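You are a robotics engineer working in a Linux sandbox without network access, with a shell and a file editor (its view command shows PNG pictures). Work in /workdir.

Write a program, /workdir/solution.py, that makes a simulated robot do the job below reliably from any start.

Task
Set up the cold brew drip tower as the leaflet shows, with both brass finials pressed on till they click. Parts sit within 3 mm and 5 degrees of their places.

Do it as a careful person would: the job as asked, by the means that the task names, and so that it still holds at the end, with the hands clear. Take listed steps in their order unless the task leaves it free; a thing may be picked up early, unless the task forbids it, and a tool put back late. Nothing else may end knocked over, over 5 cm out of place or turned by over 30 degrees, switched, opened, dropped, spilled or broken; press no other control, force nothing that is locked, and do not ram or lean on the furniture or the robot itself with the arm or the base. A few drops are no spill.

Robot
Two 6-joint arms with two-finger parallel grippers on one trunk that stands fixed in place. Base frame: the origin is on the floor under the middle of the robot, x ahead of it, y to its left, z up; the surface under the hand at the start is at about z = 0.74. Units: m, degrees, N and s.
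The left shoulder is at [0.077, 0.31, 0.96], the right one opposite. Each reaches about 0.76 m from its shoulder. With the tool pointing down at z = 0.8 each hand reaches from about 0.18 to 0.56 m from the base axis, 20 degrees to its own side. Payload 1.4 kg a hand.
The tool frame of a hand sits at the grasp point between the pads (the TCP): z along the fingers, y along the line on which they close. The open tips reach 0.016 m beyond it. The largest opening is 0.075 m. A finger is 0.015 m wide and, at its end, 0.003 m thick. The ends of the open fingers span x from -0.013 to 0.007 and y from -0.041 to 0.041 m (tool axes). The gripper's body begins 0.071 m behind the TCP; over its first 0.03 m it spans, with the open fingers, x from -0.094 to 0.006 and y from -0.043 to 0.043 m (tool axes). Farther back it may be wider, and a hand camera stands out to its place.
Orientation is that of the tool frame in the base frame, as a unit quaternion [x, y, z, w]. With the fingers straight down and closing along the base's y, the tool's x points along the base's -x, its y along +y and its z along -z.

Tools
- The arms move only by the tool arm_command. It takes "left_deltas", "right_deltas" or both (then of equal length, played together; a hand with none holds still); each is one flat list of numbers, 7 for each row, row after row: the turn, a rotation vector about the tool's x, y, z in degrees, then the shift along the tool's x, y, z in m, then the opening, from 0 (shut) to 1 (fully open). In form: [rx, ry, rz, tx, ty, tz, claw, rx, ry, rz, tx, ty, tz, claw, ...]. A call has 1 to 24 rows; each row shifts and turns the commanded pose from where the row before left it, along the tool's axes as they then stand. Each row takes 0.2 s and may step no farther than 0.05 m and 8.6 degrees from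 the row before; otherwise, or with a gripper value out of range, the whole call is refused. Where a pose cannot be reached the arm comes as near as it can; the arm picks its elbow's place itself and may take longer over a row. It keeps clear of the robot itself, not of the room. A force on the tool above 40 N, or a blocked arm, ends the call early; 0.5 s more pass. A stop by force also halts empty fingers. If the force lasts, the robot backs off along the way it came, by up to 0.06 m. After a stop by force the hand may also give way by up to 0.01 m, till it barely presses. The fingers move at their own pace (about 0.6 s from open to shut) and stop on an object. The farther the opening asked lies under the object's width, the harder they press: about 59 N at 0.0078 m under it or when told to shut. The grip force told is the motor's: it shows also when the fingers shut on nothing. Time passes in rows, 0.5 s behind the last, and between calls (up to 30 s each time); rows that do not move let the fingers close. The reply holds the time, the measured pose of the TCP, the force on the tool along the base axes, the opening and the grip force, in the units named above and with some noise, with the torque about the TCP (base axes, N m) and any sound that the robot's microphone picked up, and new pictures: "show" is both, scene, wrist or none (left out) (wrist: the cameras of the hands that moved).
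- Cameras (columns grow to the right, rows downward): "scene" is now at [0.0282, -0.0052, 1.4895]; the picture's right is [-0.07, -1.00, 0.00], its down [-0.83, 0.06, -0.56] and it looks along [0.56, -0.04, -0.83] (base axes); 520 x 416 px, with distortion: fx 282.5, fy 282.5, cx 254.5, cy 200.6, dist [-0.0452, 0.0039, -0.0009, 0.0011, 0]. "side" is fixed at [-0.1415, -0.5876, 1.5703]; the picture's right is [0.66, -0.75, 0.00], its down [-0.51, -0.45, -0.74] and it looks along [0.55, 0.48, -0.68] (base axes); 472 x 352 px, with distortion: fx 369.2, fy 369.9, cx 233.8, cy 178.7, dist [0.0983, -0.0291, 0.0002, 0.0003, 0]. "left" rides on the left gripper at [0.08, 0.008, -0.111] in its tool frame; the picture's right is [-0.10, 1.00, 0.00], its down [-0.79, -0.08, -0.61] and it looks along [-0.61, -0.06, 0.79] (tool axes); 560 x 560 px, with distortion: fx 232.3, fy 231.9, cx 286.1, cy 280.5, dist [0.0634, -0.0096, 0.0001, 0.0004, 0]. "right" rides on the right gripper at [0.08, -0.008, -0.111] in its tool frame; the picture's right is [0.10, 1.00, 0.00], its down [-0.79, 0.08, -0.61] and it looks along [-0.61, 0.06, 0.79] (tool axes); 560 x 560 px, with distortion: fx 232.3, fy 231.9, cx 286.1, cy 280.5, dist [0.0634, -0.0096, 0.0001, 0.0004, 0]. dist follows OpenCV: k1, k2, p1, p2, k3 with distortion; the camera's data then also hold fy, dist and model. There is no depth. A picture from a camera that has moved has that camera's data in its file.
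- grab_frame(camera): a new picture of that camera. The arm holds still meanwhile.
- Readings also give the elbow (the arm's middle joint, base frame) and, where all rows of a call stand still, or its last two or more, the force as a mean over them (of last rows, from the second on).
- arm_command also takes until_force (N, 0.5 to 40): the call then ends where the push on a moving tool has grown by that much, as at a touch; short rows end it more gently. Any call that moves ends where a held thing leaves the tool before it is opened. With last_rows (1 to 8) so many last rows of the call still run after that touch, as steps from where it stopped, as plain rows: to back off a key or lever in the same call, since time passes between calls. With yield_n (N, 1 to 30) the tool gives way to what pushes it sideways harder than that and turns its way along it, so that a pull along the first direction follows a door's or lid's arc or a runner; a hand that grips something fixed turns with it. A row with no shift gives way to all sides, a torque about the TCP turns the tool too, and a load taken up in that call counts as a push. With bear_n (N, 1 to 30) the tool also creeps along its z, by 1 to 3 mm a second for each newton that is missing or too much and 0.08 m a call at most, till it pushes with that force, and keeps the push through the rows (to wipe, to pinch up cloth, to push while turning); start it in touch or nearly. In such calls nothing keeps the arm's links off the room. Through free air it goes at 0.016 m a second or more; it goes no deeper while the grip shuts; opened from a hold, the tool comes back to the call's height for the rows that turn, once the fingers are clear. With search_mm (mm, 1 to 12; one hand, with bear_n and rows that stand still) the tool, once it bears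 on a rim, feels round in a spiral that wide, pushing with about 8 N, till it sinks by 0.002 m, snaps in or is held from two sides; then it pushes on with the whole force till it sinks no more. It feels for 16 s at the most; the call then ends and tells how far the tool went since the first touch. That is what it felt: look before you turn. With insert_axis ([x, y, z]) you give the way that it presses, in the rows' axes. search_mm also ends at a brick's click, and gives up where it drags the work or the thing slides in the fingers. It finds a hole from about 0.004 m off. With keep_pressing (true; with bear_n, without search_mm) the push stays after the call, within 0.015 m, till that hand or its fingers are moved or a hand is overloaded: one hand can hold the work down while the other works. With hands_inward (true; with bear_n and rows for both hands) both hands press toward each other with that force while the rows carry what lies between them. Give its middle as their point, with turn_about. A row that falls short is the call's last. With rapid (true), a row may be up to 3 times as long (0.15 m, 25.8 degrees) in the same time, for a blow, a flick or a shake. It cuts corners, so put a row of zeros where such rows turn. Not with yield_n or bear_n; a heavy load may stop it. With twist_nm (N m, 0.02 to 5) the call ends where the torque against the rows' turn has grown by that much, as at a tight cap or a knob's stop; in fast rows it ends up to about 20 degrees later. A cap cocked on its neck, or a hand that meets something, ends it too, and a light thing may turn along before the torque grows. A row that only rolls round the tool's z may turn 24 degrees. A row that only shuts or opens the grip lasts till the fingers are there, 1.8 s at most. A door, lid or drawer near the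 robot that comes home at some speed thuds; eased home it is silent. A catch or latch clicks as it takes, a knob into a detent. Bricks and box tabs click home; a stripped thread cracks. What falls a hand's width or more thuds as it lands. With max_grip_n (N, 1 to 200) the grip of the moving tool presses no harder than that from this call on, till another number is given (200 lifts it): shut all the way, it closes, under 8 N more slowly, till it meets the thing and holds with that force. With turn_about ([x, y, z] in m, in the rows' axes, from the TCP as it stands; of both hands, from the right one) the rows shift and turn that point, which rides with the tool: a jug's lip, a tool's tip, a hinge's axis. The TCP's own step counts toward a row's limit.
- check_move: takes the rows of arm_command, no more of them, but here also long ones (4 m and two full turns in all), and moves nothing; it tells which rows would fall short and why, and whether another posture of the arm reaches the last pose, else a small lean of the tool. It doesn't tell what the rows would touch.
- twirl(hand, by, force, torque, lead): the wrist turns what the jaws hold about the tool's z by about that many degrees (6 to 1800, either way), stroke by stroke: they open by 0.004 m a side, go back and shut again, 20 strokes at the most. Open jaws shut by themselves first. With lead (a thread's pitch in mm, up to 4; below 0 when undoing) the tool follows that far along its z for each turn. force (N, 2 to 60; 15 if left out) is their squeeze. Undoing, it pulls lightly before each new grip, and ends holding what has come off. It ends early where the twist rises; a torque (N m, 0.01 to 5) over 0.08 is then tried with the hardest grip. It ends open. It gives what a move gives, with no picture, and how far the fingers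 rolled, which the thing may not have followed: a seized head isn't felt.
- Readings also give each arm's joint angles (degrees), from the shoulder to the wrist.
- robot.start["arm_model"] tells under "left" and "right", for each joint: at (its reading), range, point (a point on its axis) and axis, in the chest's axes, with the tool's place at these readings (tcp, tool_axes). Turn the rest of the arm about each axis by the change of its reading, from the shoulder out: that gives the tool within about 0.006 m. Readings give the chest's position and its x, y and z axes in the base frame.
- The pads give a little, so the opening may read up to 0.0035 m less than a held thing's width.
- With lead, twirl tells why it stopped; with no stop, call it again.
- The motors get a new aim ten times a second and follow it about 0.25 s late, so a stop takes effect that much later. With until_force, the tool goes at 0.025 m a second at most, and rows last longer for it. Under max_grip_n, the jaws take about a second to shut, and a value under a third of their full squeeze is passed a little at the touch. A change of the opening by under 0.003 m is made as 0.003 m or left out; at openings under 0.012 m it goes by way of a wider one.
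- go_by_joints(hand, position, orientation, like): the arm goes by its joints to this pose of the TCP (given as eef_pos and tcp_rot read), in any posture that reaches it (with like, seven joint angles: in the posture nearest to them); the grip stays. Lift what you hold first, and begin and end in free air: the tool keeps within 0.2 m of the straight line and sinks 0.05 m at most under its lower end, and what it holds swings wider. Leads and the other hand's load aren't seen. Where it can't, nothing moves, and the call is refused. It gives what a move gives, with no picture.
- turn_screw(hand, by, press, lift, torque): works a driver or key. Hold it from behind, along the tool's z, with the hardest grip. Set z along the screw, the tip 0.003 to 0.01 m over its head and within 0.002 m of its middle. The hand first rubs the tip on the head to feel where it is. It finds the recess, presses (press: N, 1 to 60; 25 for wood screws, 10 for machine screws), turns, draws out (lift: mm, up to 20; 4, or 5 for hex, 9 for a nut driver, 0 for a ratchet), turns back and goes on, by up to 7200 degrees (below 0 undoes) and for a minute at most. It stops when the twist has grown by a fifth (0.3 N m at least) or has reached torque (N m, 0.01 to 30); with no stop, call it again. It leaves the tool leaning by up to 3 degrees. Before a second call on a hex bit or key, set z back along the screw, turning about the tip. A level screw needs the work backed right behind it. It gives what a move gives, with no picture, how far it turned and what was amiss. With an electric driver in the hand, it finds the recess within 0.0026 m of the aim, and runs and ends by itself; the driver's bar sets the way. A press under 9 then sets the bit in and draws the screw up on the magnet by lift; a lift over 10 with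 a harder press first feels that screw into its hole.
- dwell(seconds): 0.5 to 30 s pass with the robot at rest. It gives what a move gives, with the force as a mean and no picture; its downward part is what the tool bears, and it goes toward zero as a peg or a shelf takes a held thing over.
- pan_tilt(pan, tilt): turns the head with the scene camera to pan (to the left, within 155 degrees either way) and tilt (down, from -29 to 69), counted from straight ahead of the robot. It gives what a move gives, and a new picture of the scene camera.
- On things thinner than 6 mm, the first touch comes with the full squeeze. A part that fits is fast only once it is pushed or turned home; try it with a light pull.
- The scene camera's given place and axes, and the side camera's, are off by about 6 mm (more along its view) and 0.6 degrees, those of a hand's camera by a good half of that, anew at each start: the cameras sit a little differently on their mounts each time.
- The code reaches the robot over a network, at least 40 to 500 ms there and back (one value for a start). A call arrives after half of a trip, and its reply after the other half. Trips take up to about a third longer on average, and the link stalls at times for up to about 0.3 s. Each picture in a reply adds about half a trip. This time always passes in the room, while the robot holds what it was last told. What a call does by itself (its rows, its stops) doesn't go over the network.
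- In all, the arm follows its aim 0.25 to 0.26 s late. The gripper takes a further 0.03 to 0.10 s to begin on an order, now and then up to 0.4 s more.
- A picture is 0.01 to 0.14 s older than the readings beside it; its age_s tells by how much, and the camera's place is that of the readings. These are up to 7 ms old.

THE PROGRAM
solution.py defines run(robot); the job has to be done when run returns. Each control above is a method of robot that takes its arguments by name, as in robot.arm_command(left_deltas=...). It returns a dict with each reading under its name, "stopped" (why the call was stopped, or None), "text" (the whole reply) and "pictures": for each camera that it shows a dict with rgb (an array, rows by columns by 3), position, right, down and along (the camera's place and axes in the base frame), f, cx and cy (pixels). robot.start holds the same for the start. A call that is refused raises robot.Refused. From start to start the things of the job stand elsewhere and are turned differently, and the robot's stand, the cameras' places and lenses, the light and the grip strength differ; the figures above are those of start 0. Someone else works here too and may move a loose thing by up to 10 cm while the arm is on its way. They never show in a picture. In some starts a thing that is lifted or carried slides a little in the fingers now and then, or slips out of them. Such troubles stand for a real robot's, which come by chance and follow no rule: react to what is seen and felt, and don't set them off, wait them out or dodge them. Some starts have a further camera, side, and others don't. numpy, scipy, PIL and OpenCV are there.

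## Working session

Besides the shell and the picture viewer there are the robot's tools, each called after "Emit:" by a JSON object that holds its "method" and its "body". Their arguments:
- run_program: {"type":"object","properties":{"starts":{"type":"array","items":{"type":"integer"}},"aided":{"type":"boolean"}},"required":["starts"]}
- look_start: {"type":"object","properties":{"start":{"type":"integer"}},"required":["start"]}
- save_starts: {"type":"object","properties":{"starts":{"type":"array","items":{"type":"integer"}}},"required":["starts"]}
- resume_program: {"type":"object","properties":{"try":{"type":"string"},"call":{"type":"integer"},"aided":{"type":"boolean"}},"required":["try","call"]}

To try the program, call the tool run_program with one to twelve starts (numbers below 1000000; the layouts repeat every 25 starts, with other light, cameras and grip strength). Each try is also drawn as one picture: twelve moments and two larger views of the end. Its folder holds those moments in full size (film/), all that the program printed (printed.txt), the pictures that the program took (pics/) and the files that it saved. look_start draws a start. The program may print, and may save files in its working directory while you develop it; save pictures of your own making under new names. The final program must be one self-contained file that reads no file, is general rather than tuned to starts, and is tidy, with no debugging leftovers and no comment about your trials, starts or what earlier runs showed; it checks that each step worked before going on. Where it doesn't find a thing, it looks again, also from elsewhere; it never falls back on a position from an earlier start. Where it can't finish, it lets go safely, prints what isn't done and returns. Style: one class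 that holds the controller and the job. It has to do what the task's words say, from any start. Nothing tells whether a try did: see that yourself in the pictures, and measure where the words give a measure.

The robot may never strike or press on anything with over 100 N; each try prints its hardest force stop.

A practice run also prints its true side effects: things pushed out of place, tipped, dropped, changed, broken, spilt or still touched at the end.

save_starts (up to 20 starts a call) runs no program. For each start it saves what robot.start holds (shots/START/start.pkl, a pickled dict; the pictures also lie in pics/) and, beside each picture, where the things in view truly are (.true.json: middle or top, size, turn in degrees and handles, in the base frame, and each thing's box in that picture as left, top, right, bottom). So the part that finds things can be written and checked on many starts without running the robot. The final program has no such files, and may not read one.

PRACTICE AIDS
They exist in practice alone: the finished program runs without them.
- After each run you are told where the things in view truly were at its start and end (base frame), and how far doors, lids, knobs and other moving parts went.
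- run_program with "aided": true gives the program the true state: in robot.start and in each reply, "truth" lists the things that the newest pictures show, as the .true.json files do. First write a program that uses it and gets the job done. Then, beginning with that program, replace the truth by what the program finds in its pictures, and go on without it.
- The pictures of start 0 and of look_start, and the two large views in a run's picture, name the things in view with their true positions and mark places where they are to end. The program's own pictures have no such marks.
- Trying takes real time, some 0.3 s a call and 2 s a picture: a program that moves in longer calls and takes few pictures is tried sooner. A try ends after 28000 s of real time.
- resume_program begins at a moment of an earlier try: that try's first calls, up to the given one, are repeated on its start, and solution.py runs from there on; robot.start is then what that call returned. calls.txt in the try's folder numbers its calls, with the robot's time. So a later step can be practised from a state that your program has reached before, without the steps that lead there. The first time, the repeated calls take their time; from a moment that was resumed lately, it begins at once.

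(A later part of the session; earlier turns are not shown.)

```bash
cd /workdir; sed -n 1,470p dev/job.py
```

```text
class DripTower:
    """Finds the parts, and stacks them in the leaflet's order. A step that goes wrong raises RuntimeError; the
    table is then looked over again, and the job goes on from what is found."""

    def __init__(self, robot):
        self.robot = robot
        self.state = robot.start
        self.things = {}
        self.parts = []
        self.lost = []
        self.tried = []
        self.head = None
        self.heard = ""
        self.arms = {}
        for hand in HANDS:
            tool = node(hand, self.reading(hand))
            picture = robot.start["pictures"][hand]
            camera = node(hand + " camera", inv(tool.local) @ camera_pose(picture), tool)
            self.arms[hand] = SimpleNamespace(tool=tool, camera=camera, claw=1.0, held=None, misses=0, lessons=[],
                                              model=None, last=None, parked=False)
            self.find_mount(hand, picture)
            for y in (-0.15, 0.15):
                T = pose([0.42, 0.2 * side_of(hand) + y, 0.88], tool_axes(0, 0.3))
                self.learn(hand, T, np.zeros(6), spread(6, 6, 4, 4) ** 2)

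    # ------------------------------------------------------------ where the hands truly are

    def reading(self, hand):
        return pose(self.state[hand + "_eef_pos"], Rotation.from_quat(self.state[hand + "_tcp_rot"]).as_matrix())

    def opening(self, hand):
        return self.state[hand + "_opening"]

    def find_mount(self, hand, picture):
        """Finds how the camera sits on the hand from the outline of the open fingers."""
        arm = self.arms[hand]
        fingers = [node(f"finger {side}", pose([0, side * self.opening(hand) / 2, 0]), arm.tool,
                        make_shape(wire=FINGER_OUTLINE * [1, side, 1])) for side in (-1, 1)]
        return locate([make_view(picture, arm.camera)], fingers, arm.camera, spread(3.5, 3.5, 0.2, 0.2)).mean

    def learn(self, hand, reading, error, doubt):
        """Adds a seen error of the reading to the arm's error model, a Gaussian process."""
        arm = self.arms[hand]
        arm.lessons = arm.lessons[-39:] + [(reading, error_terms(hand, reading), error, doubt + CHANCE_ERROR)]
        readings, terms, errors, doubts = zip(*arm.lessons)
        readings, terms = np.array(readings), np.vstack(terms)
        K = terms @ terms.T + np.kron([likeness(readings, other) for other in readings], LOCAL_ERROR)
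        for k, doubt in enumerate(doubts):
            K[6 * k:6 * k + 6, 6 * k:6 * k + 6] += doubt
        back = np.linalg.inv(K)
        arm.model = SimpleNamespace(readings=readings, terms=terms, back=back, weights=back @ np.concatenate(errors))

    def expected_error(self, hand, reading):
        """The error of a reading, as a twist in the tool frame, and its covariance."""
        model = self.arms[hand].model
        terms = error_terms(hand, reading)
        link = terms @ model.terms.T + np.kron(likeness(model.readings, reading), LOCAL_ERROR)
        return link @ model.weights, terms @ terms.T + LOCAL_ERROR + CHANCE_ERROR - link @ model.back @ link.T

    def error_at(self, hand, reading):
        """The expected error, with what the newest picture showed beyond it."""
        error, last = self.expected_error(hand, reading)[0], self.arms[hand].last
        return exp6(error if last is None else error + likeness(reading, last[0]) ** 2 * last[1])

    def reading_for(self, hand, true):
        reading = true
        for _ in range(2):
            reading = true @ inv(self.error_at(hand, reading))
        return reading

    def tool(self, hand):
        return self.arms[hand].tool.local

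    # ------------------------------------------------------------ moving

    def row(self, hand, here, there):
        twist = log6(inv(here) @ there)
        return [*twist[3:] / DEG, *twist[:3], self.arms[hand].claw]

    def command(self, hand, rows, **options):
        self.state = self.robot.arm_command(**{hand + "_deltas": np.ravel(rows).tolist()}, **options)
        self.heard += self.state["text"].lower()
        arm = self.arms[hand]
        arm.tool.local = self.reading(hand) @ self.error_at(hand, self.reading(hand))
        return self.state["stopped"]

    def move(self, hand, targets, step=0.03, settle=False, **options):
        """Goes through true tool poses. With settle, the last millimetres always come from above and from the
        same side, which takes up the play of the joints."""
        arm = self.arms[hand]
        arm.parked = False
        goals = [self.reading_for(hand, T) for T in targets]
        legs = [(goal, step) for goal in goals]
        if settle:
            aside = shifted(goals[-1], 0.005 * posture(hand, goals[-1]).across * side_of(hand) + 0.006 * UP)
            legs[-1:] = [(aside, step), (aside, step), (goals[-1], 0.002)]
        rows, here = [], self.reading(hand)
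        for goal, pace in legs:
            way = log6(inv(here) @ goal)
            n = int(np.ceil(max(np.linalg.norm(way[:3]) / pace, np.linalg.norm(way[3:]) / (6 * DEG), 1)))
            shares = np.r_[0.4, np.ones(n - 1), 0.45, 0.15] if n > 1 and pace > 0.01 else np.ones(n)
            start = here
            for share in np.cumsum(shares) / shares.sum():
                there = start @ exp6(way * share)
                rows.append(self.row(hand, here, there))
                here = there
        if settle:
            rows.append([0] * 6 + [arm.claw])
        for first in range(0, len(rows), 24):
            stopped = self.command(hand, rows[first:first + 24], **options)
            if stopped and "until_force" in options:
                return
            if stopped:
                raise RuntimeError(f"the {hand} arm was stopped: {stopped}")

    def set_fingers(self, hand, opening, **options):
        arm = self.arms[hand]
        arm.claw = min(opening / 0.075, 1.0)
        self.command(hand, [[0] * 6 + [arm.claw]] * 2, **options)

    def let_go(self, hand):
        """Eases the grip before opening, lest the springy pads flick the part."""
        arm = self.arms[hand]
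        self.set_fingers(hand, 0, max_grip_n=6)
        self.set_fingers(hand, self.opening(hand) + 0.004)
        self.set_fingers(hand, HANDLING[arm.held.kind].gap)
        attach(arm.held, None)
        arm.held = None

    def gaps(self, points, but=None):
        """How far points are from the table, the walls and the known things but one."""
        across = points[..., 1] - (world(self.things["base"])[1, 3] if self.things else 0)
        gaps = np.minimum(points[..., 2] - TABLE, WALLS - abs(across))
        for thing in self.things.values():
            if thing is not but:
                local = apply(inv(world(thing)), points)
                near = np.linalg.norm(local - thing.shape.centre, axis=-1) < thing.shape.radius + 0.07
                if near.any():
                    gaps[near] = np.minimum(gaps[near], distance_to(thing.shape, local[near]))
        return gaps

    def surface(self, start, direction, but=None):
        """Where a ray first meets something."""
        points = start + np.arange(0, 1.3, 0.001)[:, None] * direction / np.linalg.norm(direction)
        return points[np.argmax(self.gaps(points, but) < 0.0005)]

    def clearance(self, hand, poses, opening, part=None, carried=None):
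        """How near the arm and the fingers come to anything but a part, at each of the tool poses. If that part
        is carried (its pose in the tool frame), it counts with the fingers."""
        fingers, body = gripper_balls(opening)
        balls = np.vstack([body, fingers])
        if carried is not None:
            skin = apply(carried, part.shape.skin)
            balls = np.vstack([balls, np.c_[skin, np.zeros(len(skin))]])
        poses = np.asarray(poses)
        points = balls[:, :3] @ poses[:, :3, :3].transpose(0, 2, 1) + poses[:, None, :3, 3]
        elbow, bend = [point[:, None] for point in posture(hand, poses).points[2:4]]
        gaps = self.gaps(np.hstack([points, bend + np.linspace(0, 0.6, 5)[:, None] * (elbow - bend)]), part)
        gaps, forearm = np.minimum(gaps[:, :-5], distance_to_stand(points) + 0.01) - balls[:, 3], gaps[:, -5:] - 0.04
        return np.minimum(gaps[:, :len(body)].min(1), forearm.min(1)), gaps[:, len(body):].min(1)

    def room(self, hand, poses):
        """The least room to a limit of the arm over true tool poses."""
        poses = np.asarray(poses)
        rough, half = posture(hand, poses).room.min(), (len(poses) + 1) // 2
        if not -15 * DEG < rough < 22 * DEG:
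            return rough
        return min(posture(hand, some @ inv(self.error_at(hand, end))).room.min()
                   for some, end in ((poses[:half], poses[0]), (poses[-half:], poses[-1])))

    def route(self, hand, start, goal, opening, part=None, carried=None):
        """The first way from one tool pose to another that stays clear of everything, and its spare clearance."""
        best, room = (None, -1.0), min(DEG, self.room(hand, [start]) - DEG)
        for corners in ways(hand, start, goal):
            path = np.array([T for a, b in zip(corners, corners[1:]) for T in waypoints(a, b)])
            if self.room(hand, path) < room:
                continue
            gaps = np.minimum(*self.clearance(hand, path, opening, part, carried))
            wanted = np.minimum(0.025, np.minimum(*[
                min(gaps[end], 0.012) - 0.002 + 0.25 * np.linalg.norm(path[:, :2, 3] - path[end, :2, 3], axis=1)
                for end in (0, -1)]))
            spare = np.min(gaps - wanted)
            if spare > best[1]:
                best = [b for a, b in zip(corners, corners[1:]) if not np.allclose(a, b, atol=1e-4)] or [goal], spare
            if spare > 0:
                break
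        return best

    def travel(self, hand, goal, settle=True):
        arm = self.arms[hand]
        opening = max(self.opening(hand), arm.claw * 0.075)
        way, spare = self.route(hand, self.tool(hand), goal, opening, arm.held, arm.held and arm.held.local)
        if spare < TIGHTEST:
            raise RuntimeError(f"no clear way for the {hand} hand")
        self.move(hand, way, 0.025 if arm.held else 0.04, settle)

    def raised(self, hand, T, height):
        """A tool pose lifted straight up toward a height over the table, as far as the arm can."""
        lifts = np.arange(0, max(TABLE + height - T[2, 3], 0) + 0.005, 0.01)
        return next((P for P in (shifted(T, lift * UP) for lift in lifts[::-1]) if self.room(hand, [P]) > 3 * DEG), T)

    def above(self, hand, kind, grip):
        """Where a hand first stops on its way to a grip: higher than any loose part."""
        return self.raised(hand, waiting(kind, grip), 0.16)

    def park(self, hand):
        arm = self.arms[hand]
        if not arm.parked:
            self.travel(hand, parking(hand), settle=False)
            arm.parked = True

    def make_way_for(self, hand):
        self.park(HANDS[hand == HANDS[0]])

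    # ------------------------------------------------------------ looking

    def survey(self):
        """Finds the base and the trays with their parts, from the head and then with both hands."""
        for hand in HANDS:
            self.move(hand, [self.raised(hand, self.tool(hand), 0.26)])
            self.park(hand)
        for pan, tilt in ((0, 55), (-12, 50), (12, 60)):
            picture = self.robot.pan_tilt(pan=pan, tilt=tilt)["pictures"]["scene"]
            head = make_view(picture, node("head", camera_pose(picture)))
            supports = {name: node(name, pose([0.46, y, TABLE]), None, SHAPES[name], kind=name, home=None)
                        for name, y in (("base", 0), ("frame tray", 0.25), ("glass tray", -0.25))}
            parts = [node(f"{kind} {k}", place, supports[tray], SHAPES[kind], kind=kind, home=place, step=None,
                          doubt=spread(0.7, 0.1, 0.1, 0.3)) for k, (kind, tray, place) in enumerate(KIT)]
            things = [*supports.values(), *parts]
            if min(locate([head], [t for t in things if name in lineage(t)], support, spread(90, 0, 0, 9),
                          tries=12000, keep=5).mean for name, support in supports.items()) > 0.3:
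                break
        else:
            raise RuntimeError("the base and the trays are not to be found")
        fit([head], things, [(head.camera, spread(6, 9, 0.6, 0.6), head.camera.local)]
            + [(t, spread(20, 0, 0, 3), t.local) for t in supports.values()])
        for part in parts:
            part.reviewed = world(part)
        self.head, self.parts, self.things = head, parts, {thing.name: thing for thing in things}
        self.measure(list(supports.values()))

    def measure(self, supports):
        """Takes a closer look with both hands at supports that only the head has found."""
        for support in supports:
            support.doubt = spread(4, 0, 0, 1)
        for hand in HANDS:
            spot = apply(world(self.things["base"]), [0, 0.11 * side_of(hand), 0.03])
            self.make_way_for(hand)
            for option in self.viewpoints(spot, [hand])[:3]:
                self.travel(hand, option.pose)
                if self.look(hand, search=True).good:
                    break
        for support in supports:
            support.doubt = spread(1, 0, 0, 0.3)

    def viewpoints(self, spot, hands):
        """Tool poses, high over the table, from which a hand's camera has a free sight of a spot."""
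        found = []
        for hand, pitch, aside, distance in product(hands, range(-10, 51, 10), range(-60, 61, 20), (0.27, 0.32, 0.38)):
            arm = self.arms[hand]
            R = tool_axes(bearing(hand, spot) + aside * DEG, pitch * DEG)
            sight = R @ [-0.26, 0, 0.966]
            T = pose(spot - distance * sight - R @ arm.camera.local[:3, 3], R)
            if T[2, 3] < TABLE + 0.16 or posture(hand, T).room < 0 or self.room(hand, [T]) < 4 * DEG \
                    or min(self.clearance(hand, [T], 0.075, arm.held, arm.held and arm.held.local)) < 0.025:
                continue
            hidden = self.gaps(spot + 0.01 * UP - np.arange(0.04, distance, 0.005)[:, None] * sight, arm.held).min() < 0
            cost = (aside / 60) ** 2 + ((pitch - 15) / 30) ** 2 + (distance - 0.27) * 15 + 4 * hidden + 4 * bool(arm.held)
            found.append(SimpleNamespace(hand=hand, pose=T, sight=sight, cost=cost))
        return sorted(found, key=lambda option: option.cost)

    def hand_view(self, hand):
        reply = self.robot.grab_frame(camera=hand)
        self.heard += reply["text"].lower()
        view = make_view(reply["pictures"][hand], self.arms[hand].camera)
        mask_own_gripper(view, self.opening(hand))
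        return view

    def look(self, hand, search=False, settled=True, unsure=None, ignore=(), leeway=None):
        """Takes a picture with a hand, and fits the hand, what it holds and all things to it. The unsure thing
        gets more leeway this time; those under ignore only hide others."""
        arm = self.arms[hand]
        view = self.hand_view(hand)
        reading = self.reading(hand)
        blockers = list(self.things.values())
        things = [t for t in blockers if t.name not in ignore]
        standing = [t for t in things if t is not arm.held]
        doubt = self.expected_error(hand, reading)[1]
        if leeway is None:
            leeway = np.linalg.cholesky(doubt + spread(1.2, 1.2, 0.2, 0.2) ** 2)
        before = [(n, n.local) for n in things + [arm.tool]]
        loose = [(t, t.doubt * (3 if t is unsure else 1), t.local if t.home is None else t.home) for t in things]
        loose.append((arm.tool, 1.5 * leeway, arm.tool.local))
        best = None
        for reach in (leeway, leeway + spread(3, 3, 0.7, 0.7)):
            for n, local in before:
                n.local = local
            if search or best is not None or np.sqrt(np.diag(doubt)[:3].sum()) > 0.002:
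                locate([view], standing, arm.tool, reach, blockers, tries=4000 if search or best else 1000, keep=3)
            result = fit([view], things, loose, blockers)
            result.scene = mean_match(result, standing)
            result.poses = [n.local for n, _ in before]
            if best is None or result.scene > best.scene:
                best = result
            if best.scene > 0.65:
                break
        best.view, best.good = view, best.scene > 0.5
        for (n, local), fitted in zip(before, best.poses):
            n.local = fitted if best.good and (n is arm.tool or self.shows(best, n)) else local
        if best.good:
            error = log6(inv(reading) @ arm.tool.local)
            if settled:
                self.learn(hand, reading, error, 9 * best.doubt[hand])
            arm.last = reading, error - self.expected_error(hand, reading)[0]
        return best

    def shows(self, seen, thing):
        return seen.count[thing.name] >= 6 and seen.match[thing.name] > 0.42

    def check(self, seen, part=None):
        """Makes sure that a picture shows a part, and nothing that is plainly out of place."""
        if not seen.good:
            raise RuntimeError("the table does not look as it did")
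        missing = [t for t in self.things.values() if not self.shows(seen, t) and not self.holder(t) and (
            t is part and seen.count[t.name] >= 6 or seen.count[t.name] >= 40 and seen.match[t.name] < 0.25)]
        for thing in missing:
            self.lose(thing)
        if missing:
            raise RuntimeError(f"the {missing[0].kind} is not where it should be")

    # ------------------------------------------------------------ finding again what has moved

    def lose(self, thing):
        if thing.kind in HANDLING and thing.name in self.things and not self.holder(thing):
            self.lost.append(self.things.pop(thing.name))

    def holder(self, part):
        return next((hand for hand in HANDS if self.arms[hand].held is part), None)

    def review(self):
        """Compares a new picture of the head with its last one, and finds again whatever has left its place."""
        for hand in HANDS:
            self.park(hand)
        now = make_view(self.robot.grab_frame(camera="scene")["pictures"]["scene"], self.head.camera)
        moved = [t for t in self.gone(now) if t.kind not in HANDLING]
        for support in moved:
            group = [t for t in self.things.values() if support.name in lineage(t)]
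            locate([now], group, support, spread(50, 0, 0, 12), tries=12000, keep=5)
        for thing in self.gone(now, moved):
            self.lose(thing)
        if moved:
            self.measure(moved)
        if self.lost:
            now.changed = changes(self.head, now)
            for hand in HANDS:
                balls = apply(inv(now.camera.local) @ parking(hand), np.vstack(gripper_balls(0.09))[:, :3])
                cv2.fillConvexPoly(now.changed, cv2.convexHull(pixels(now, balls).round().astype(np.int32)), 0)
            spots = [self.surface(now.camera.local[:3, 3], ray) for ray in rays_through(now, now.changed)]
            for part in sorted(self.lost, key=lambda part: -part.shape.radius):
                self.find(part, now, [spot for spot in spots if 0.22 < spot[0] < 0.8 and abs(spot[1]) < 0.6])
        self.head = now
        for part in self.parts:
            part.reviewed = world(part)

    def gone(self, now, followed=()):
        """The things whose edges showed in the head's last picture and no longer do."""
        things = [t for t in self.things.values() if not self.holder(t)]
        camera = [(now.camera, spread(1, 1, 0.1, 0.1), now.camera.local)]
        was, still = [fit([view], things, camera, scales=(2, 1.3, 0.9), spacing=1.5) for view in (self.head, now)]
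        for thing in things:
            if any(support.name in lineage(thing) for support in followed):
                was.match[thing.name] = 0.5
        return [t for t in things if still.count[t.name] >= 6 and was.match[t.name] > 0.3
                and still.match[t.name] < 0.6 * was.match[t.name]]

    def inspect(self, spot):
        """Two hand pictures of a spot from different sides, with the edges of the known things blanked out."""
        options, views = self.viewpoints(spot, HANDS), []
        while options and len(views) < 2:
            best = min(options, key=lambda option: option.cost)
            self.make_way_for(best.hand)
            self.travel(best.hand, best.pose)
            seen = self.look(best.hand, search=True)
            seen.view.camera = node(f"view {len(views)}", world(seen.view.camera))
            blank_edges(seen.view, seen.groups)
            views.append(seen.view)
            for option in options:
                option.cost += 12 * max(1 - np.linalg.norm(option.sight - best.sight) / 0.8, 0)
        return views

    def find(self, part, head, spots):
        """Searches for a part where it was, at the spots where the head's picture has changed, and then all
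        around."""
        centre = middle(part)
        likely = [self.surface(centre, -UP)] + sorted(spots, key=lambda spot: np.linalg.norm((spot - centre)[:2]))
        steps = sorted(product(np.arange(-3, 4) * 0.05, repeat=2), key=np.linalg.norm)
        around = [self.surface(centre + [x, y, 0.3], -UP) for x, y in steps]
        seats = [world(self.seat(step)) for step in self.open_steps() if step.kind == part.kind]
        near = [(T, spread(3, 3, 3, 2)) for T in [world(part), part.reviewed] + seats] \
            + [(T, spread(6, 10, 9, 8)) for T in seats]
        blockers, best = list(self.things.values()), SimpleNamespace(worth=0)
        twins = [other for other in blockers if other.kind.split()[-1] == part.kind.split()[-1]]

        def credit(T):
            """A part can't be where its like stands, and has hardly come to where the head sees no change."""
            if any(np.linalg.norm(apply(T, part.shape.centre) - middle(twin)) < 0.02 for twin in twins):
                return 0
            probe = node("probe", T, None, part.shape)
            uv = np.vstack([s.uv for s in edge_samples(head, [probe], blockers + [probe], 1.5)] + [np.zeros((0, 2))])
            if len(uv) < 6 or np.linalg.norm((T - part.reviewed)[:3, 3]) < 0.008:
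                return 1
            column, row = uv.round().astype(int).T
            return min(0.6 + cv2.dilate(head.changed, np.ones((3, 3), np.uint8))[row, column].mean(), 1)

        for left, enough in ((likely, 0.58), (around, 0.45)):
            while left and best.worth < enough:
                group = [spot for spot in left if np.linalg.norm(spot - left[0]) < 0.1]
                left = [spot for spot in left if np.linalg.norm(spot - left[0]) >= 0.1]
                views = self.inspect(np.mean(group, 0) + 0.015 * UP)
                floors = [self.surface(spot + 0.005 * UP, -UP) for spot in group]
                for found in search(views, part.shape, near + lying_about(part.kind, floors), blockers):
                    found.worth *= credit(found.local)
                    best = max(best, found, key=lambda result: result.worth)
        if best.worth < 0.38:
            raise RuntimeError(f"the {part.kind} is not to be found")
        self.admit(part, best)

    def admit(self, part, found):
        """Enters a found part. If a seat or a level stance explains the pictures as well, that is where it is."""
        T, centre = found.local, apply(found.local, part.shape.centre)
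        plain = [(self.seat(step), spread(0.5, 0.1, 0.1, 0.3)) for step in self.open_steps()
                 if step.kind == part.kind and (step is part.step or part.kind != "finial")]
        for stance in stances(part.kind):
            heading = heading_of(T) if abs(stance[2, 2]) > 0.99 else np.arctan2(T[1, 2], T[0, 2])
            P = resting(part.kind, stance, centre, heading)
            P = shifted(P, centre - apply(P, part.shape.centre))
            drops = np.arange(0.01, -0.01, -0.0005)[:, None] * UP
            touches = self.gaps(apply(P, part.shape.skin) + drops[:, None]).min(1) < 0
            plain.append((node("stance", shifted(P, drops[touches.argmax()]), step=None), spread(3, 0.3, 0.2, 3)))
        part.parent, part.step, part.home = None, None, None
        part.local, part.doubt = T, spread(1.2, 1.2, 1.2, 0.3)
        for place, leeway in plain:
            P = world(place)
            if np.linalg.norm(apply(P, part.shape.centre) - centre) < 0.006 and askew(P, T) < 15 * DEG:
                result = try_pose(found.views, part.shape, P, leeway, list(self.things.values()))
                if result.worth > found.worth - 0.04 and not place.step:
                    part.local, part.doubt = result.local, level(part.shape, P, spread(1.2, 0.4, 0.2, 1))
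                    break
                if result.worth > found.worth - 0.04 and np.linalg.norm((result.local - P)[:3, 3]) < 0.0025:
                    self.settle(part, place)
                    break
        self.lost.remove(part)
        self.things[part.name] = part

    # ------------------------------------------------------------ planning

    def placed(self, step):
        return next((part for part in self.parts if part.step is step and part.name in self.things), None)

    def open_steps(self):
        """The steps that are not done, and whose seats are there."""
        return [step for step in STEPS if not self.placed(step) and all(self.placed(STEPS[k]) for k in step.on)]

    def loose_parts(self):
        return [part for part in self.parts if part.step is None and part.name in self.things and not self.holder(part)]

    def seat(self, step):
        """Where a part's foot belongs: on the pegs or in the opening of the parts below it, as they truly stand."""
```

```bash
cd /workdir; sed -n 470,916p dev/job.py
```

```text
        """Where a part's foot belongs: on the pegs or in the opening of the parts below it, as they truly stand."""
        base = self.things["base"]
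        local = pose([0, step.y, step.z])
        tops = [apply(self.placed(STEPS[k]).local, [0, 0, step.z + step.depth - STEPS[k].z]) for k in step.on]
        if tops:
            local[:2, 3] = np.mean(tops, 0)[:2]
        if len(tops) == 2:
            line = (tops[1] - tops[0]) * np.sign(STEPS[step.on[1]].y)
            local = local @ spun(np.arctan2(-line[0], line[1]))
        return node("seat", local, base, step=step, depth=step.depth, cost=0)

    def in_the_way(self, kind, place):
        """The loose parts that lie where a part of that kind is to go."""
        return [part for part in self.loose_parts()
                if distance_to(SHAPES[kind], apply(inv(world(place)) @ world(part), part.shape.skin)).min() < 0.002]

    def flat_spots(self, part):
        """Poses in which a part can be set down on free flat spots, away from the other parts, each with a cost.
        One that was found lying may be laid down again, turned another way."""
        base = world(self.things["base"])
        others = np.array([world(other)[:3, 3] for other in self.loose_parts() if other is not part] + [base[:3, 3]])
        floors = [self.surface(apply(base, [x, y, 0.03]), -UP, part)
                  for x, y in product(np.arange(-0.15, 0.14, 0.04), np.arange(-0.44, 0.45, 0.04))]
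        floors = [floor for floor in floors if floor[2] < TABLE + 0.006]
        floors.sort(key=lambda floor: np.linalg.norm(floor - part.reviewed[:3, 3]) + np.linalg.norm(floor - base[:3, 3])
                    - 4 * min(np.linalg.norm(others - floor, axis=1).min(), 0.13))
        upright, *lying = stances(part.kind)
        ways_down = [(upright, 0)] * (part.kind != "water chamber")
        if tilt_of(part.reviewed) > 10 * DEG:
            ways_down += product([T for T in lying if abs(T[2, 2]) < 0.2][-1:], range(-90, 91, 30))
        for stance, heading in ways_down:
            T = resting(part.kind, stance, np.zeros(3), heading * DEG)
            outline = apply(T, part.shape.skin[::2]) * [1, 1, 0]
            outline *= 1 + 0.015 / np.linalg.norm(outline, axis=1).clip(0.005)[:, None]
            footprint = 0.005 * UP + np.linspace(0, 1, 8)[:, None, None] * outline
            used = []
            for floor in floors:
                if len(used) < 6 and all(np.linalg.norm(floor - other) > 0.07 for other in used) \
                        and self.gaps(floor + footprint, part).min() > 0.003:
                    used.append(floor)
                    yield shifted(T, floor), len(used)

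    def rests(self, part):
        """Places to set a part down on, from which a hand can take it on to its seat: a free one of its kind in
        the tray, unless it has balked at its seat, or flat spots."""
        step = next((step for step in STEPS if step.kind == part.kind and not self.placed(step)))
        hand = self.holder(part)
        homes = [node("rest", place, self.things[tray], step=None, depth=step.depth,
                      cost=40 * bool(hand and self.arms[hand].misses >= 2))
                 for kind, tray, place in KIT if kind == part.kind]
        found = [home for home in homes if all(other is part for other in self.in_the_way(part.kind, home))
                 and np.linalg.norm((world(home) - part.reviewed)[:3, 2:]) > 0.01]
        seat = world(self.things["base"]) @ pose([0, step.y, step.z])
        usual = [grip for grip in grips(part.kind) if grip.point[2] == HANDLING[part.kind].heights[0]
                 and 15 * DEG < grip.pitch < 95 * DEG]
        onward = sorted(((grip.cost + self.ease(side, part, seat, grip.pose, step.depth)[1], side, grip.pose)
                         for side, grip in product(HANDS, usual)), key=itemgetter(0))
        for T, cost in self.flat_spots(part):
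            least = HOPELESS
            for seating, side, grip in onward:
                if seating < least - 5:
                    least = min(least, seating + self.ease(side, part, T, grip, 0.05)[1])
            if least < HOPELESS or hand:
                found += [node("rest", shifted(T, drop * MM * UP), step=None, depth=0, cost=cost + least + 2 * drop)
                          for drop in ((0, 8) if hand else (0,))]
        return sorted(found, key=lambda place: place.cost)

    def ease(self, hand, part, T, grip, rise):
        """The spin about its own axis at which a hand holds a part at T most at ease, and the cost of that. Once
        the part is in the hand, less room will do."""
        how, slack = HANDLING[part.kind], 4 * bool(self.holder(part))
        angles = (0, np.pi) if part.kind == "plate" else np.arctan2(T[2, 1], T[2, 0]) + np.arange(36) * 10 * DEG
        spins = np.array([spun(angle) for angle in angles])
        poses = T @ spins @ grip
        arm = posture(hand, poses)
        strain = (arm.twist / DEG / 25) ** 2 + (poses[:, 2, 1] / 0.15) ** 2
        best = None, HOPELESS
        for k in np.argsort(strain):
            if strain[k] >= best[1] or arm.room[k] < -10 * DEG or abs(poses[k, 2, 1]) > 0.55:
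                continue
            way = [poses[k], waiting(part.kind, poses[k]), shifted(poses[k], rise * UP)]
            room = self.room(hand, way) / DEG
            if room < 1.5 - slack / 3:
                continue
            near, close = [gaps.min() / MM for gaps in self.clearance(hand, way, how.gap, part)]
            if near < 3 - slack:
                continue
            close = min(close, self.clearance(hand, way[:1], how.width, part)[1][0] / MM)
            cost = strain[k] + (max(12 - room, 0) / 4) ** 2 + (max(22 - near, 0) / 6) ** 2 \
                + (max(12 - close, 0) / 5) ** 2
            if close > -1 - slack and cost < best[1]:
                best = spins[k], cost
        return best

    def choose(self, hand, part, grip, places):
        """The place that suits a grip best, with the part's spin there and the cost."""
        best = None
        for place in places:
            if best is None or place.cost < best.cost:
                spin, cost = self.ease(hand, part, world(place), grip, place.depth + HANDLING[part.kind].hover)
                if spin is not None and (best is None or cost + place.cost < best.cost):
                    best = SimpleNamespace(place=place, spin=spin, cost=cost + place.cost)
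        return best

    def passage(self, hand, part, grip, start, goal):
        """The spare clearance on the way with a part from start to a chosen place, and on the way back."""
        how, there = HANDLING[part.kind], world(goal.place) @ goal.spin @ grip
        over = shifted(there, (goal.place.depth + how.hover) * UP)
        return min(self.route(hand, start, over, how.width, part, inv(grip))[1],
                   self.route(hand, waiting(part.kind, there), parking(hand), how.gap, part)[1])

    def best_plan(self, parts, places):
        """The best part, hand and grip to get to one of the places, if there is any. The plan that is cheapest so
        far is always the next to be checked further."""
        def taking(plan):
            plan.spin, cost = self.ease(plan.hand, plan.part, world(plan.part), plan.grip.pose, 0.05)
            return None if plan.spin is None else cost

        def putting(plan):
            plan.goal = self.choose(plan.hand, plan.part, plan.grip.pose, places)
            return plan.goal and plan.goal.cost - places[0].cost

        def carrying(plan):
            hand, part, how = plan.hand, plan.part, HANDLING[plan.part.kind]
            grip = world(part) @ plan.spin @ plan.grip.pose
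            spare = self.route(hand, parking(hand), self.above(hand, part.kind, grip), how.gap)[1]
            if spare > TIGHTEST:
                spare = min(spare, self.passage(hand, part, plan.grip.pose, shifted(grip, how.rise * UP), plan.goal))
            return (max(-spare / MM, 0) / 3) ** 2 if spare > TIGHTEST else None

        queue, checks, routes = [], (taking, putting, carrying), 0
        for part, hand in product(parts if places else (), HANDS):
            aside = apply(inv(world(self.things["base"])), world(part)[:3, 3])[1]
            nearer = (max(world(other)[0, 3] for other in parts) - world(part)[0, 3]) * (part.kind == "plate")
            for grip in grips(part.kind):
                cost = grip.cost + 5 * (aside * side_of(hand) < -0.08) + 30 * nearer + sum(
                    8 * np.exp(-((grip.pitch - pitch) / (8 * DEG)) ** 2) for used, pitch in self.tried if used == hand)
                heappush(queue, (cost, len(queue), 0, SimpleNamespace(part=part, hand=hand, grip=grip)))
        while queue:
            cost, number, passed, plan = heappop(queue)
            if passed == len(checks):
                plan.cost = cost
                return plan
            routes += checks[passed] is carrying
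            more = checks[passed](plan) if routes <= 24 else None
            if more is not None:
                heappush(queue, (cost + more, number, passed + 1, plan))
        return None

    def plan(self, step):
        """What to take next for a step: a part for it, or else one that has to be laid better or moved away."""
        seat, loose = self.seat(step), self.loose_parts()
        wanted = self.in_the_way(step.kind, seat) or [part for part in loose if part.kind == step.kind]
        if not wanted:
            raise RuntimeError(f"there is no {step.kind}")

        direct = [part for part in wanted if part.kind == step.kind], [seat]
        plan = self.best_plan(*direct)
        moves = [] if plan else [direct] + [([part], self.rests(part)) for part in wanted]
        for move in moves[1:]:
            plan = plan or self.best_plan(*move)
        loose.sort(key=lambda other: min(np.linalg.norm((world(other) - world(part))[:3, 3]) for part in wanted))
        neighbours = [part for part in loose if part not in wanted][:4]
        for others in [[other] for other in neighbours] + [neighbours]:
            if plan is None:
                known = self.things
                self.things = {name: thing for name, thing in known.items() if thing not in others}
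                helps = any(self.best_plan(*move) for move in moves)
                self.things = known
                for other in others if helps else ():
                    plan = plan or self.best_plan([other], self.rests(other))
        if plan is None:
            raise RuntimeError(f"no hand can bring the {step.kind} to its place")
        return plan

    # ------------------------------------------------------------ the job

    def grip_leeway(self, hand, slide, deep, swing, sink=0):
        """How the held part may shift in the fingers: across and along the camera's sight (mm), about their
        closing line (degrees), and straight down (mm)."""
        arm = self.arms[hand]
        sight = (apply(arm.held.local, arm.held.shape.centre) - arm.camera.local[:3, 3]) * [1, 0, 1]
        sight /= np.linalg.norm(sight)
        in_tool = np.diag([0, 0, 0, 0.5 * DEG, swing * DEG, 0.5 * DEG])
        in_tool[:3, :3] = np.c_[slide * np.cross([0, 1, 0], sight), [0, 0.4, 0], deep * sight] * MM
        if arm.held.kind == "plate":
            in_tool += np.diag([0, 0.5 * MM, 0, 1.5 * DEG, 0, 1.5 * DEG])
        down = np.r_[self.tool(hand)[2, :3] * [1, 0, 1] * sink * MM, 0, 0, 0]
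        return adjoint(inv(arm.held.local)) @ np.linalg.cholesky(in_tool @ in_tool.T + np.outer(down, down))

    def slipped(self, hand):
        """Whether the fingers no longer stand at the width of the part that they took."""
        part = self.arms[hand].held
        return part is not None and abs(self.opening(hand) + 0.001 - HANDLING[part.kind].width) > 0.006

    def watch(self, hand, aloft=True, **options):
        """Looks with a hand that holds a part, and follows the part if it has slid in the fingers. A slide
        along its own length hardly spoils the match, so that is always looked for while all of it is in sight."""
        part = self.arms[hand].held
        if self.slipped(hand):
            raise RuntimeError(f"the {part.kind} has slipped")
        seen = self.look(hand, **options)
        for leeway, share in (((1, 0.3, 2, 10), 2 if aloft else 0.85), ((6, 4, 10), 0.85), ((12, 8, 25), 0.7)):
            if seen.match[part.name] < share * part.match:
                kept = part.local
                found = locate([seen.view], [part], part, self.grip_leeway(hand, *leeway), list(self.things.values()))
                if found.mean > seen.match[part.name] + 0.08:
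                    part.home = part.local
                    seen = self.look(hand, **options)
                else:
                    part.local = kept
        part.match = max(seen.match[part.name], 0.6)
        return seen

    def take(self, plan):
        """Comes to a part in stages, making sure at each that it is still there, grips it and lifts it."""
        hand, part, how = plan.hand, plan.part, HANDLING[plan.part.kind]
        arm = self.arms[hand]
        self.tried.append((hand, plan.grip.pitch))
        part.local, part.home, part.doubt = part.local @ plan.spin, None, adjoint(inv(plan.spin)) @ part.doubt

        def grip():
            return world(part) @ plan.grip.pose

        arm.claw = min(how.gap / 0.075, 1.0)
        self.make_way_for(hand)
        self.travel(hand, self.above(hand, part.kind, grip()))
        self.check(self.look(hand), part)
        self.travel(hand, waiting(part.kind, grip()))
        self.check(self.look(hand, unsure=part), part)
        near = between(grip(), waiting(part.kind, grip()), 0.5 if part.kind == "plate" else 0.25)
        self.move(hand, [near], 0.015, settle=True)
        self.check(self.look(hand), part)
        for _ in range(3):
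            self.move(hand, [grip()], 0.004)
            if np.linalg.norm((grip() - self.tool(hand))[:3, 3]) < 0.002:
                break
        if np.linalg.norm((grip() - self.tool(hand))[:3, 3]) > 0.004:
            raise RuntimeError(f"the hand does not get to the {part.kind}")
        self.set_fingers(hand, 0, max_grip_n=200)
        attach(part, arm.tool)
        arm.held, arm.misses = part, 0
        if abs(self.opening(hand) + 0.001 - how.width) > 0.003:
            self.let_go(hand)
            self.lose(part)
            raise RuntimeError(f"the {part.kind} is not between the fingers")
        if part.kind != "plate":
            part.local[1, 3] -= apply(part.local, plan.grip.point)[1]
        part.home, part.match, part.doubt = part.local, 0.7, self.grip_leeway(hand, 2, 0.7, 1.5)
        self.move(hand, [shifted(self.tool(hand), how.rise * UP)], 0.008)
        self.watch(hand, settled=False)
        part.home, part.doubt = part.local, self.grip_leeway(hand, 1, 0.15, 1)

    def put(self, hand, place, spin):
        """Lines the held part up over its place by sight, lowers it, and lets go once it is seen to be down."""
        arm = self.arms[hand]
        part, how, depth = arm.held, HANDLING[arm.held.kind], place.depth
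        pressed = part.kind == "finial" and place.step is not None

        def over(height):
            return shifted(world(place) @ spin, height * UP) @ inv(part.local)

        def offset(**options):
            """How far the part is to the side of its place, and how high over it."""
            seen = self.watch(hand, **options)
            if place.step and not (seen.good and self.shows(seen, part)):
                raise RuntimeError(f"the {part.kind} is not seen over its seat")
            off = (world(part) - world(place))[:3, 3]
            return np.hypot(*off[:2]), off[2]

        def eased(height, share):
            """The pose at a height that makes good only a share of the sideways error, lest it overshoots."""
            goal = over(height)
            T = between(self.tool(hand), goal, share)
            return shifted(T, ((goal @ part.local)[2, 3] - (T @ part.local)[2, 3]) * UP)

        def line_up():
            for share in (1.0, 0.7, 0.7, 0.7):
                if place.step:
                    place.local = self.seat(place.step).local
                self.move(hand, [eased(depth + 0.005, share)], 0.008, settle=True)
                aside, height = offset()
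                if aside < (0.0008 if depth else 0.004) and askew(world(part), world(place)) < 1.2 * DEG:
                    break
            return height

        def lower(height):
            """Goes down in short steps; returns whether the part got to its place."""
            floor, lag = 0.0025 * pressed, 0.0
            while height > floor + 0.002 and lag < 0.004:
                goal = max(min(height, depth + 0.002) - 0.006 + np.clip(lag, 0, 0.003), floor + 0.0008)
                self.move(hand, [eased(goal, 0.5)], 0.003, until_force=15)
                aside, height = offset(aloft=False, settled=False)
                lag = max(0.6 * lag + height - goal, 0) + 0.0005 * (goal < floor + 0.001)
                if aside > 0.004:
                    break
            return height < floor + 0.0035

        arm.misses += 1
        lowest = over(how.hover + depth)
        self.travel(hand, self.raised(hand, lowest, lowest[2, 3] - TABLE + 0.02))
        self.check(self.watch(hand))
        sunk = depth + 0.005 - (world(part) - world(place))[2, 3]
        if sunk > 0:
            self.move(hand, [shifted(self.tool(hand), sunk * UP)], 0.008)
        if place.step and (self.room(hand, [over(0), over(depth)]) < 0
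                           or min(self.clearance(hand, [over(0)], how.width, part)) < -0.002):
            raise RuntimeError(f"the {part.kind} has slid too far in the fingers")
        for _ in range(4):
            if lower(line_up()) or not depth:
                break
            self.move(hand, [eased(depth + 0.008, 0.5)], 0.004)
            offset(settled=False)
        else:
            raise RuntimeError(f"the {part.kind} does not go down onto its place")
        if pressed and not any(self.press(hand, part, world(place)) for _ in range(3)):
            raise RuntimeError("the finial does not click")
        self.let_go(hand)
        self.settle(part, place)
        self.move(hand, [waiting(part.kind, self.tool(hand))], 0.01)
        self.check(self.look(hand, settled=False), part)

    def settle(self, part, place):
        """Notes that a part now stands at a place."""
        step = place.step
        local = pose([0, step.y, step.z]) if step else place.local
        part.parent, part.step, part.local, part.home = place.parent, step, local, local if place.depth else None
        part.doubt = spread(HANDLING[part.kind].play, 0.15, 0.15, 0.3) if place.depth else spread(2, 2, 2, 0.3)

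    def press(self, hand, part, seat):
        """Pushes a held finial straight down, harder step by step, and returns whether it snapped. The arm is
        soft, so each joint is aimed ahead by what it will give; the camera keeps the pillar from being pushed
        aside."""
        arm = self.arms[hand]
        swaying = [other.name for other in self.parts if other.step and other.step.z > 0.14]
        gap = seat[:3, 3] - world(part)[:3, 3]
        true, aim, last = shifted(self.tool(hand), gap), self.reading(hand), arm.last
        rest, drift = shifted(aim, gap), np.zeros(3)

        def push(force):
            nonlocal aim
            goal = leaning(hand, true, -force * UP) @ inv(true) @ shifted(rest, -drift)
            path = [between(aim, goal, share) for share in (0, 0.25, 0.5, 0.75, 1, 1, 1)]
            aim = goal
            return self.command(hand, [self.row(hand, a, b) for a, b in zip(path, path[1:])])

        def snapped():
            return "snap" in self.heard or "click" in self.heard

        self.heard = ""
        for force in range(6, 35, 4):
            if push(force):
                aim = self.reading(hand)
                break
            if snapped():
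                break
            arm.tool.local = true
            self.look(hand, settled=False, ignore=swaying, leeway=spread(1.5, 0.7, 0.8, 0.8))
            aside = np.r_[(world(part) - seat)[:2, 3], 0]
            if np.linalg.norm(aside) > 0.006:
                break
            drift += 0.6 * aside
        drift /= 2
        push(force / 2)
        drift[:] = 0
        arm.last = last
        push(0)
        if not snapped():
            self.watch(hand, aloft=False, settled=False)
        return snapped()

    def destination(self, hand, step):
        """Where the held part can go: to the step's seat, or else to a rest from which it can be taken better."""
        arm, seat = self.arms[hand], self.seat(step)
        part, grip = arm.held, inv(arm.held.local)
        seated = part.kind == step.kind and arm.misses < 2 and not self.in_the_way(step.kind, seat)
        for places in [[seat]] * seated + [None]:
            places = places or self.rests(part)
            while goal := self.choose(hand, part, grip, places):
                if self.passage(hand, part, grip, self.tool(hand), goal) > TIGHTEST:
                    return goal
                places = [place for place in places if place is not goal.place]
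        raise RuntimeError(f"there is no place to set the {part.kind} down")

    def advance(self, step):
        """Moves one part, to the step's seat if it can."""
        if not any(arm.held for arm in self.arms.values()):
            self.take(self.plan(step))
        hand = next(hand for hand in HANDS if self.arms[hand].held)
        goal = self.destination(hand, step)
        self.make_way_for(hand)
        self.put(hand, goal.place, goal.spin)
        if goal.place.step:
            self.tried = []

    def set_down(self, hand):
        """Lowers what a hand still has hold of onto whatever is below it, and opens the fingers."""
        part = self.arms[hand].held
        if part and self.opening(hand) > 0.003:
            floor = self.surface(world(part)[:3, 3], -UP, part)
            height = apply(world(part), part.shape.skin)[:, 2].min() - floor[2]
            self.move(hand, [shifted(self.tool(hand), -height * UP)], 0.005, until_force=15)
        if part:
            self.let_go(hand)
            self.lose(part)

    def withdraw(self, hand):
        """After trouble: parts with what has slipped, and lifts the hand straight up."""
        if self.slipped(hand):
            self.set_down(hand)
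        if not self.arms[hand].parked:
            T = self.tool(hand)
            self.move(hand, [self.raised(hand, T, max(T[2, 3] - TABLE + 0.04, 0.18))], 0.01)

    def give_up(self):
        """Says what is not done, lets go and moves the hands clear, as far as each of that can be done."""
        print("Not done:", ", ".join(step.kind for step in STEPS if not self.placed(step)))
        for action, hand in product((self.set_down, self.withdraw, self.park), HANDS):
            try:
                action(hand)
            except Exception as trouble:
                print("Trouble:", trouble)

    def build(self):
        """Works through the steps; the head looks the table over before each of them and after the last."""
        troubles = 0
        for _ in range(4 * len(STEPS)):
            try:
                for hand in HANDS if troubles else ():
                    self.withdraw(hand)
                if not self.things:
                    self.survey()
                self.review()
                if not self.open_steps():
                    return
                self.advance(self.open_steps()[0])
                troubles = 0
            except Exception as trouble:
                print("Trouble:", trouble)
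                troubles += 1
                if troubles > 5:
                    break
        self.give_up()


def run(robot):
    DripTower(robot).build()
```

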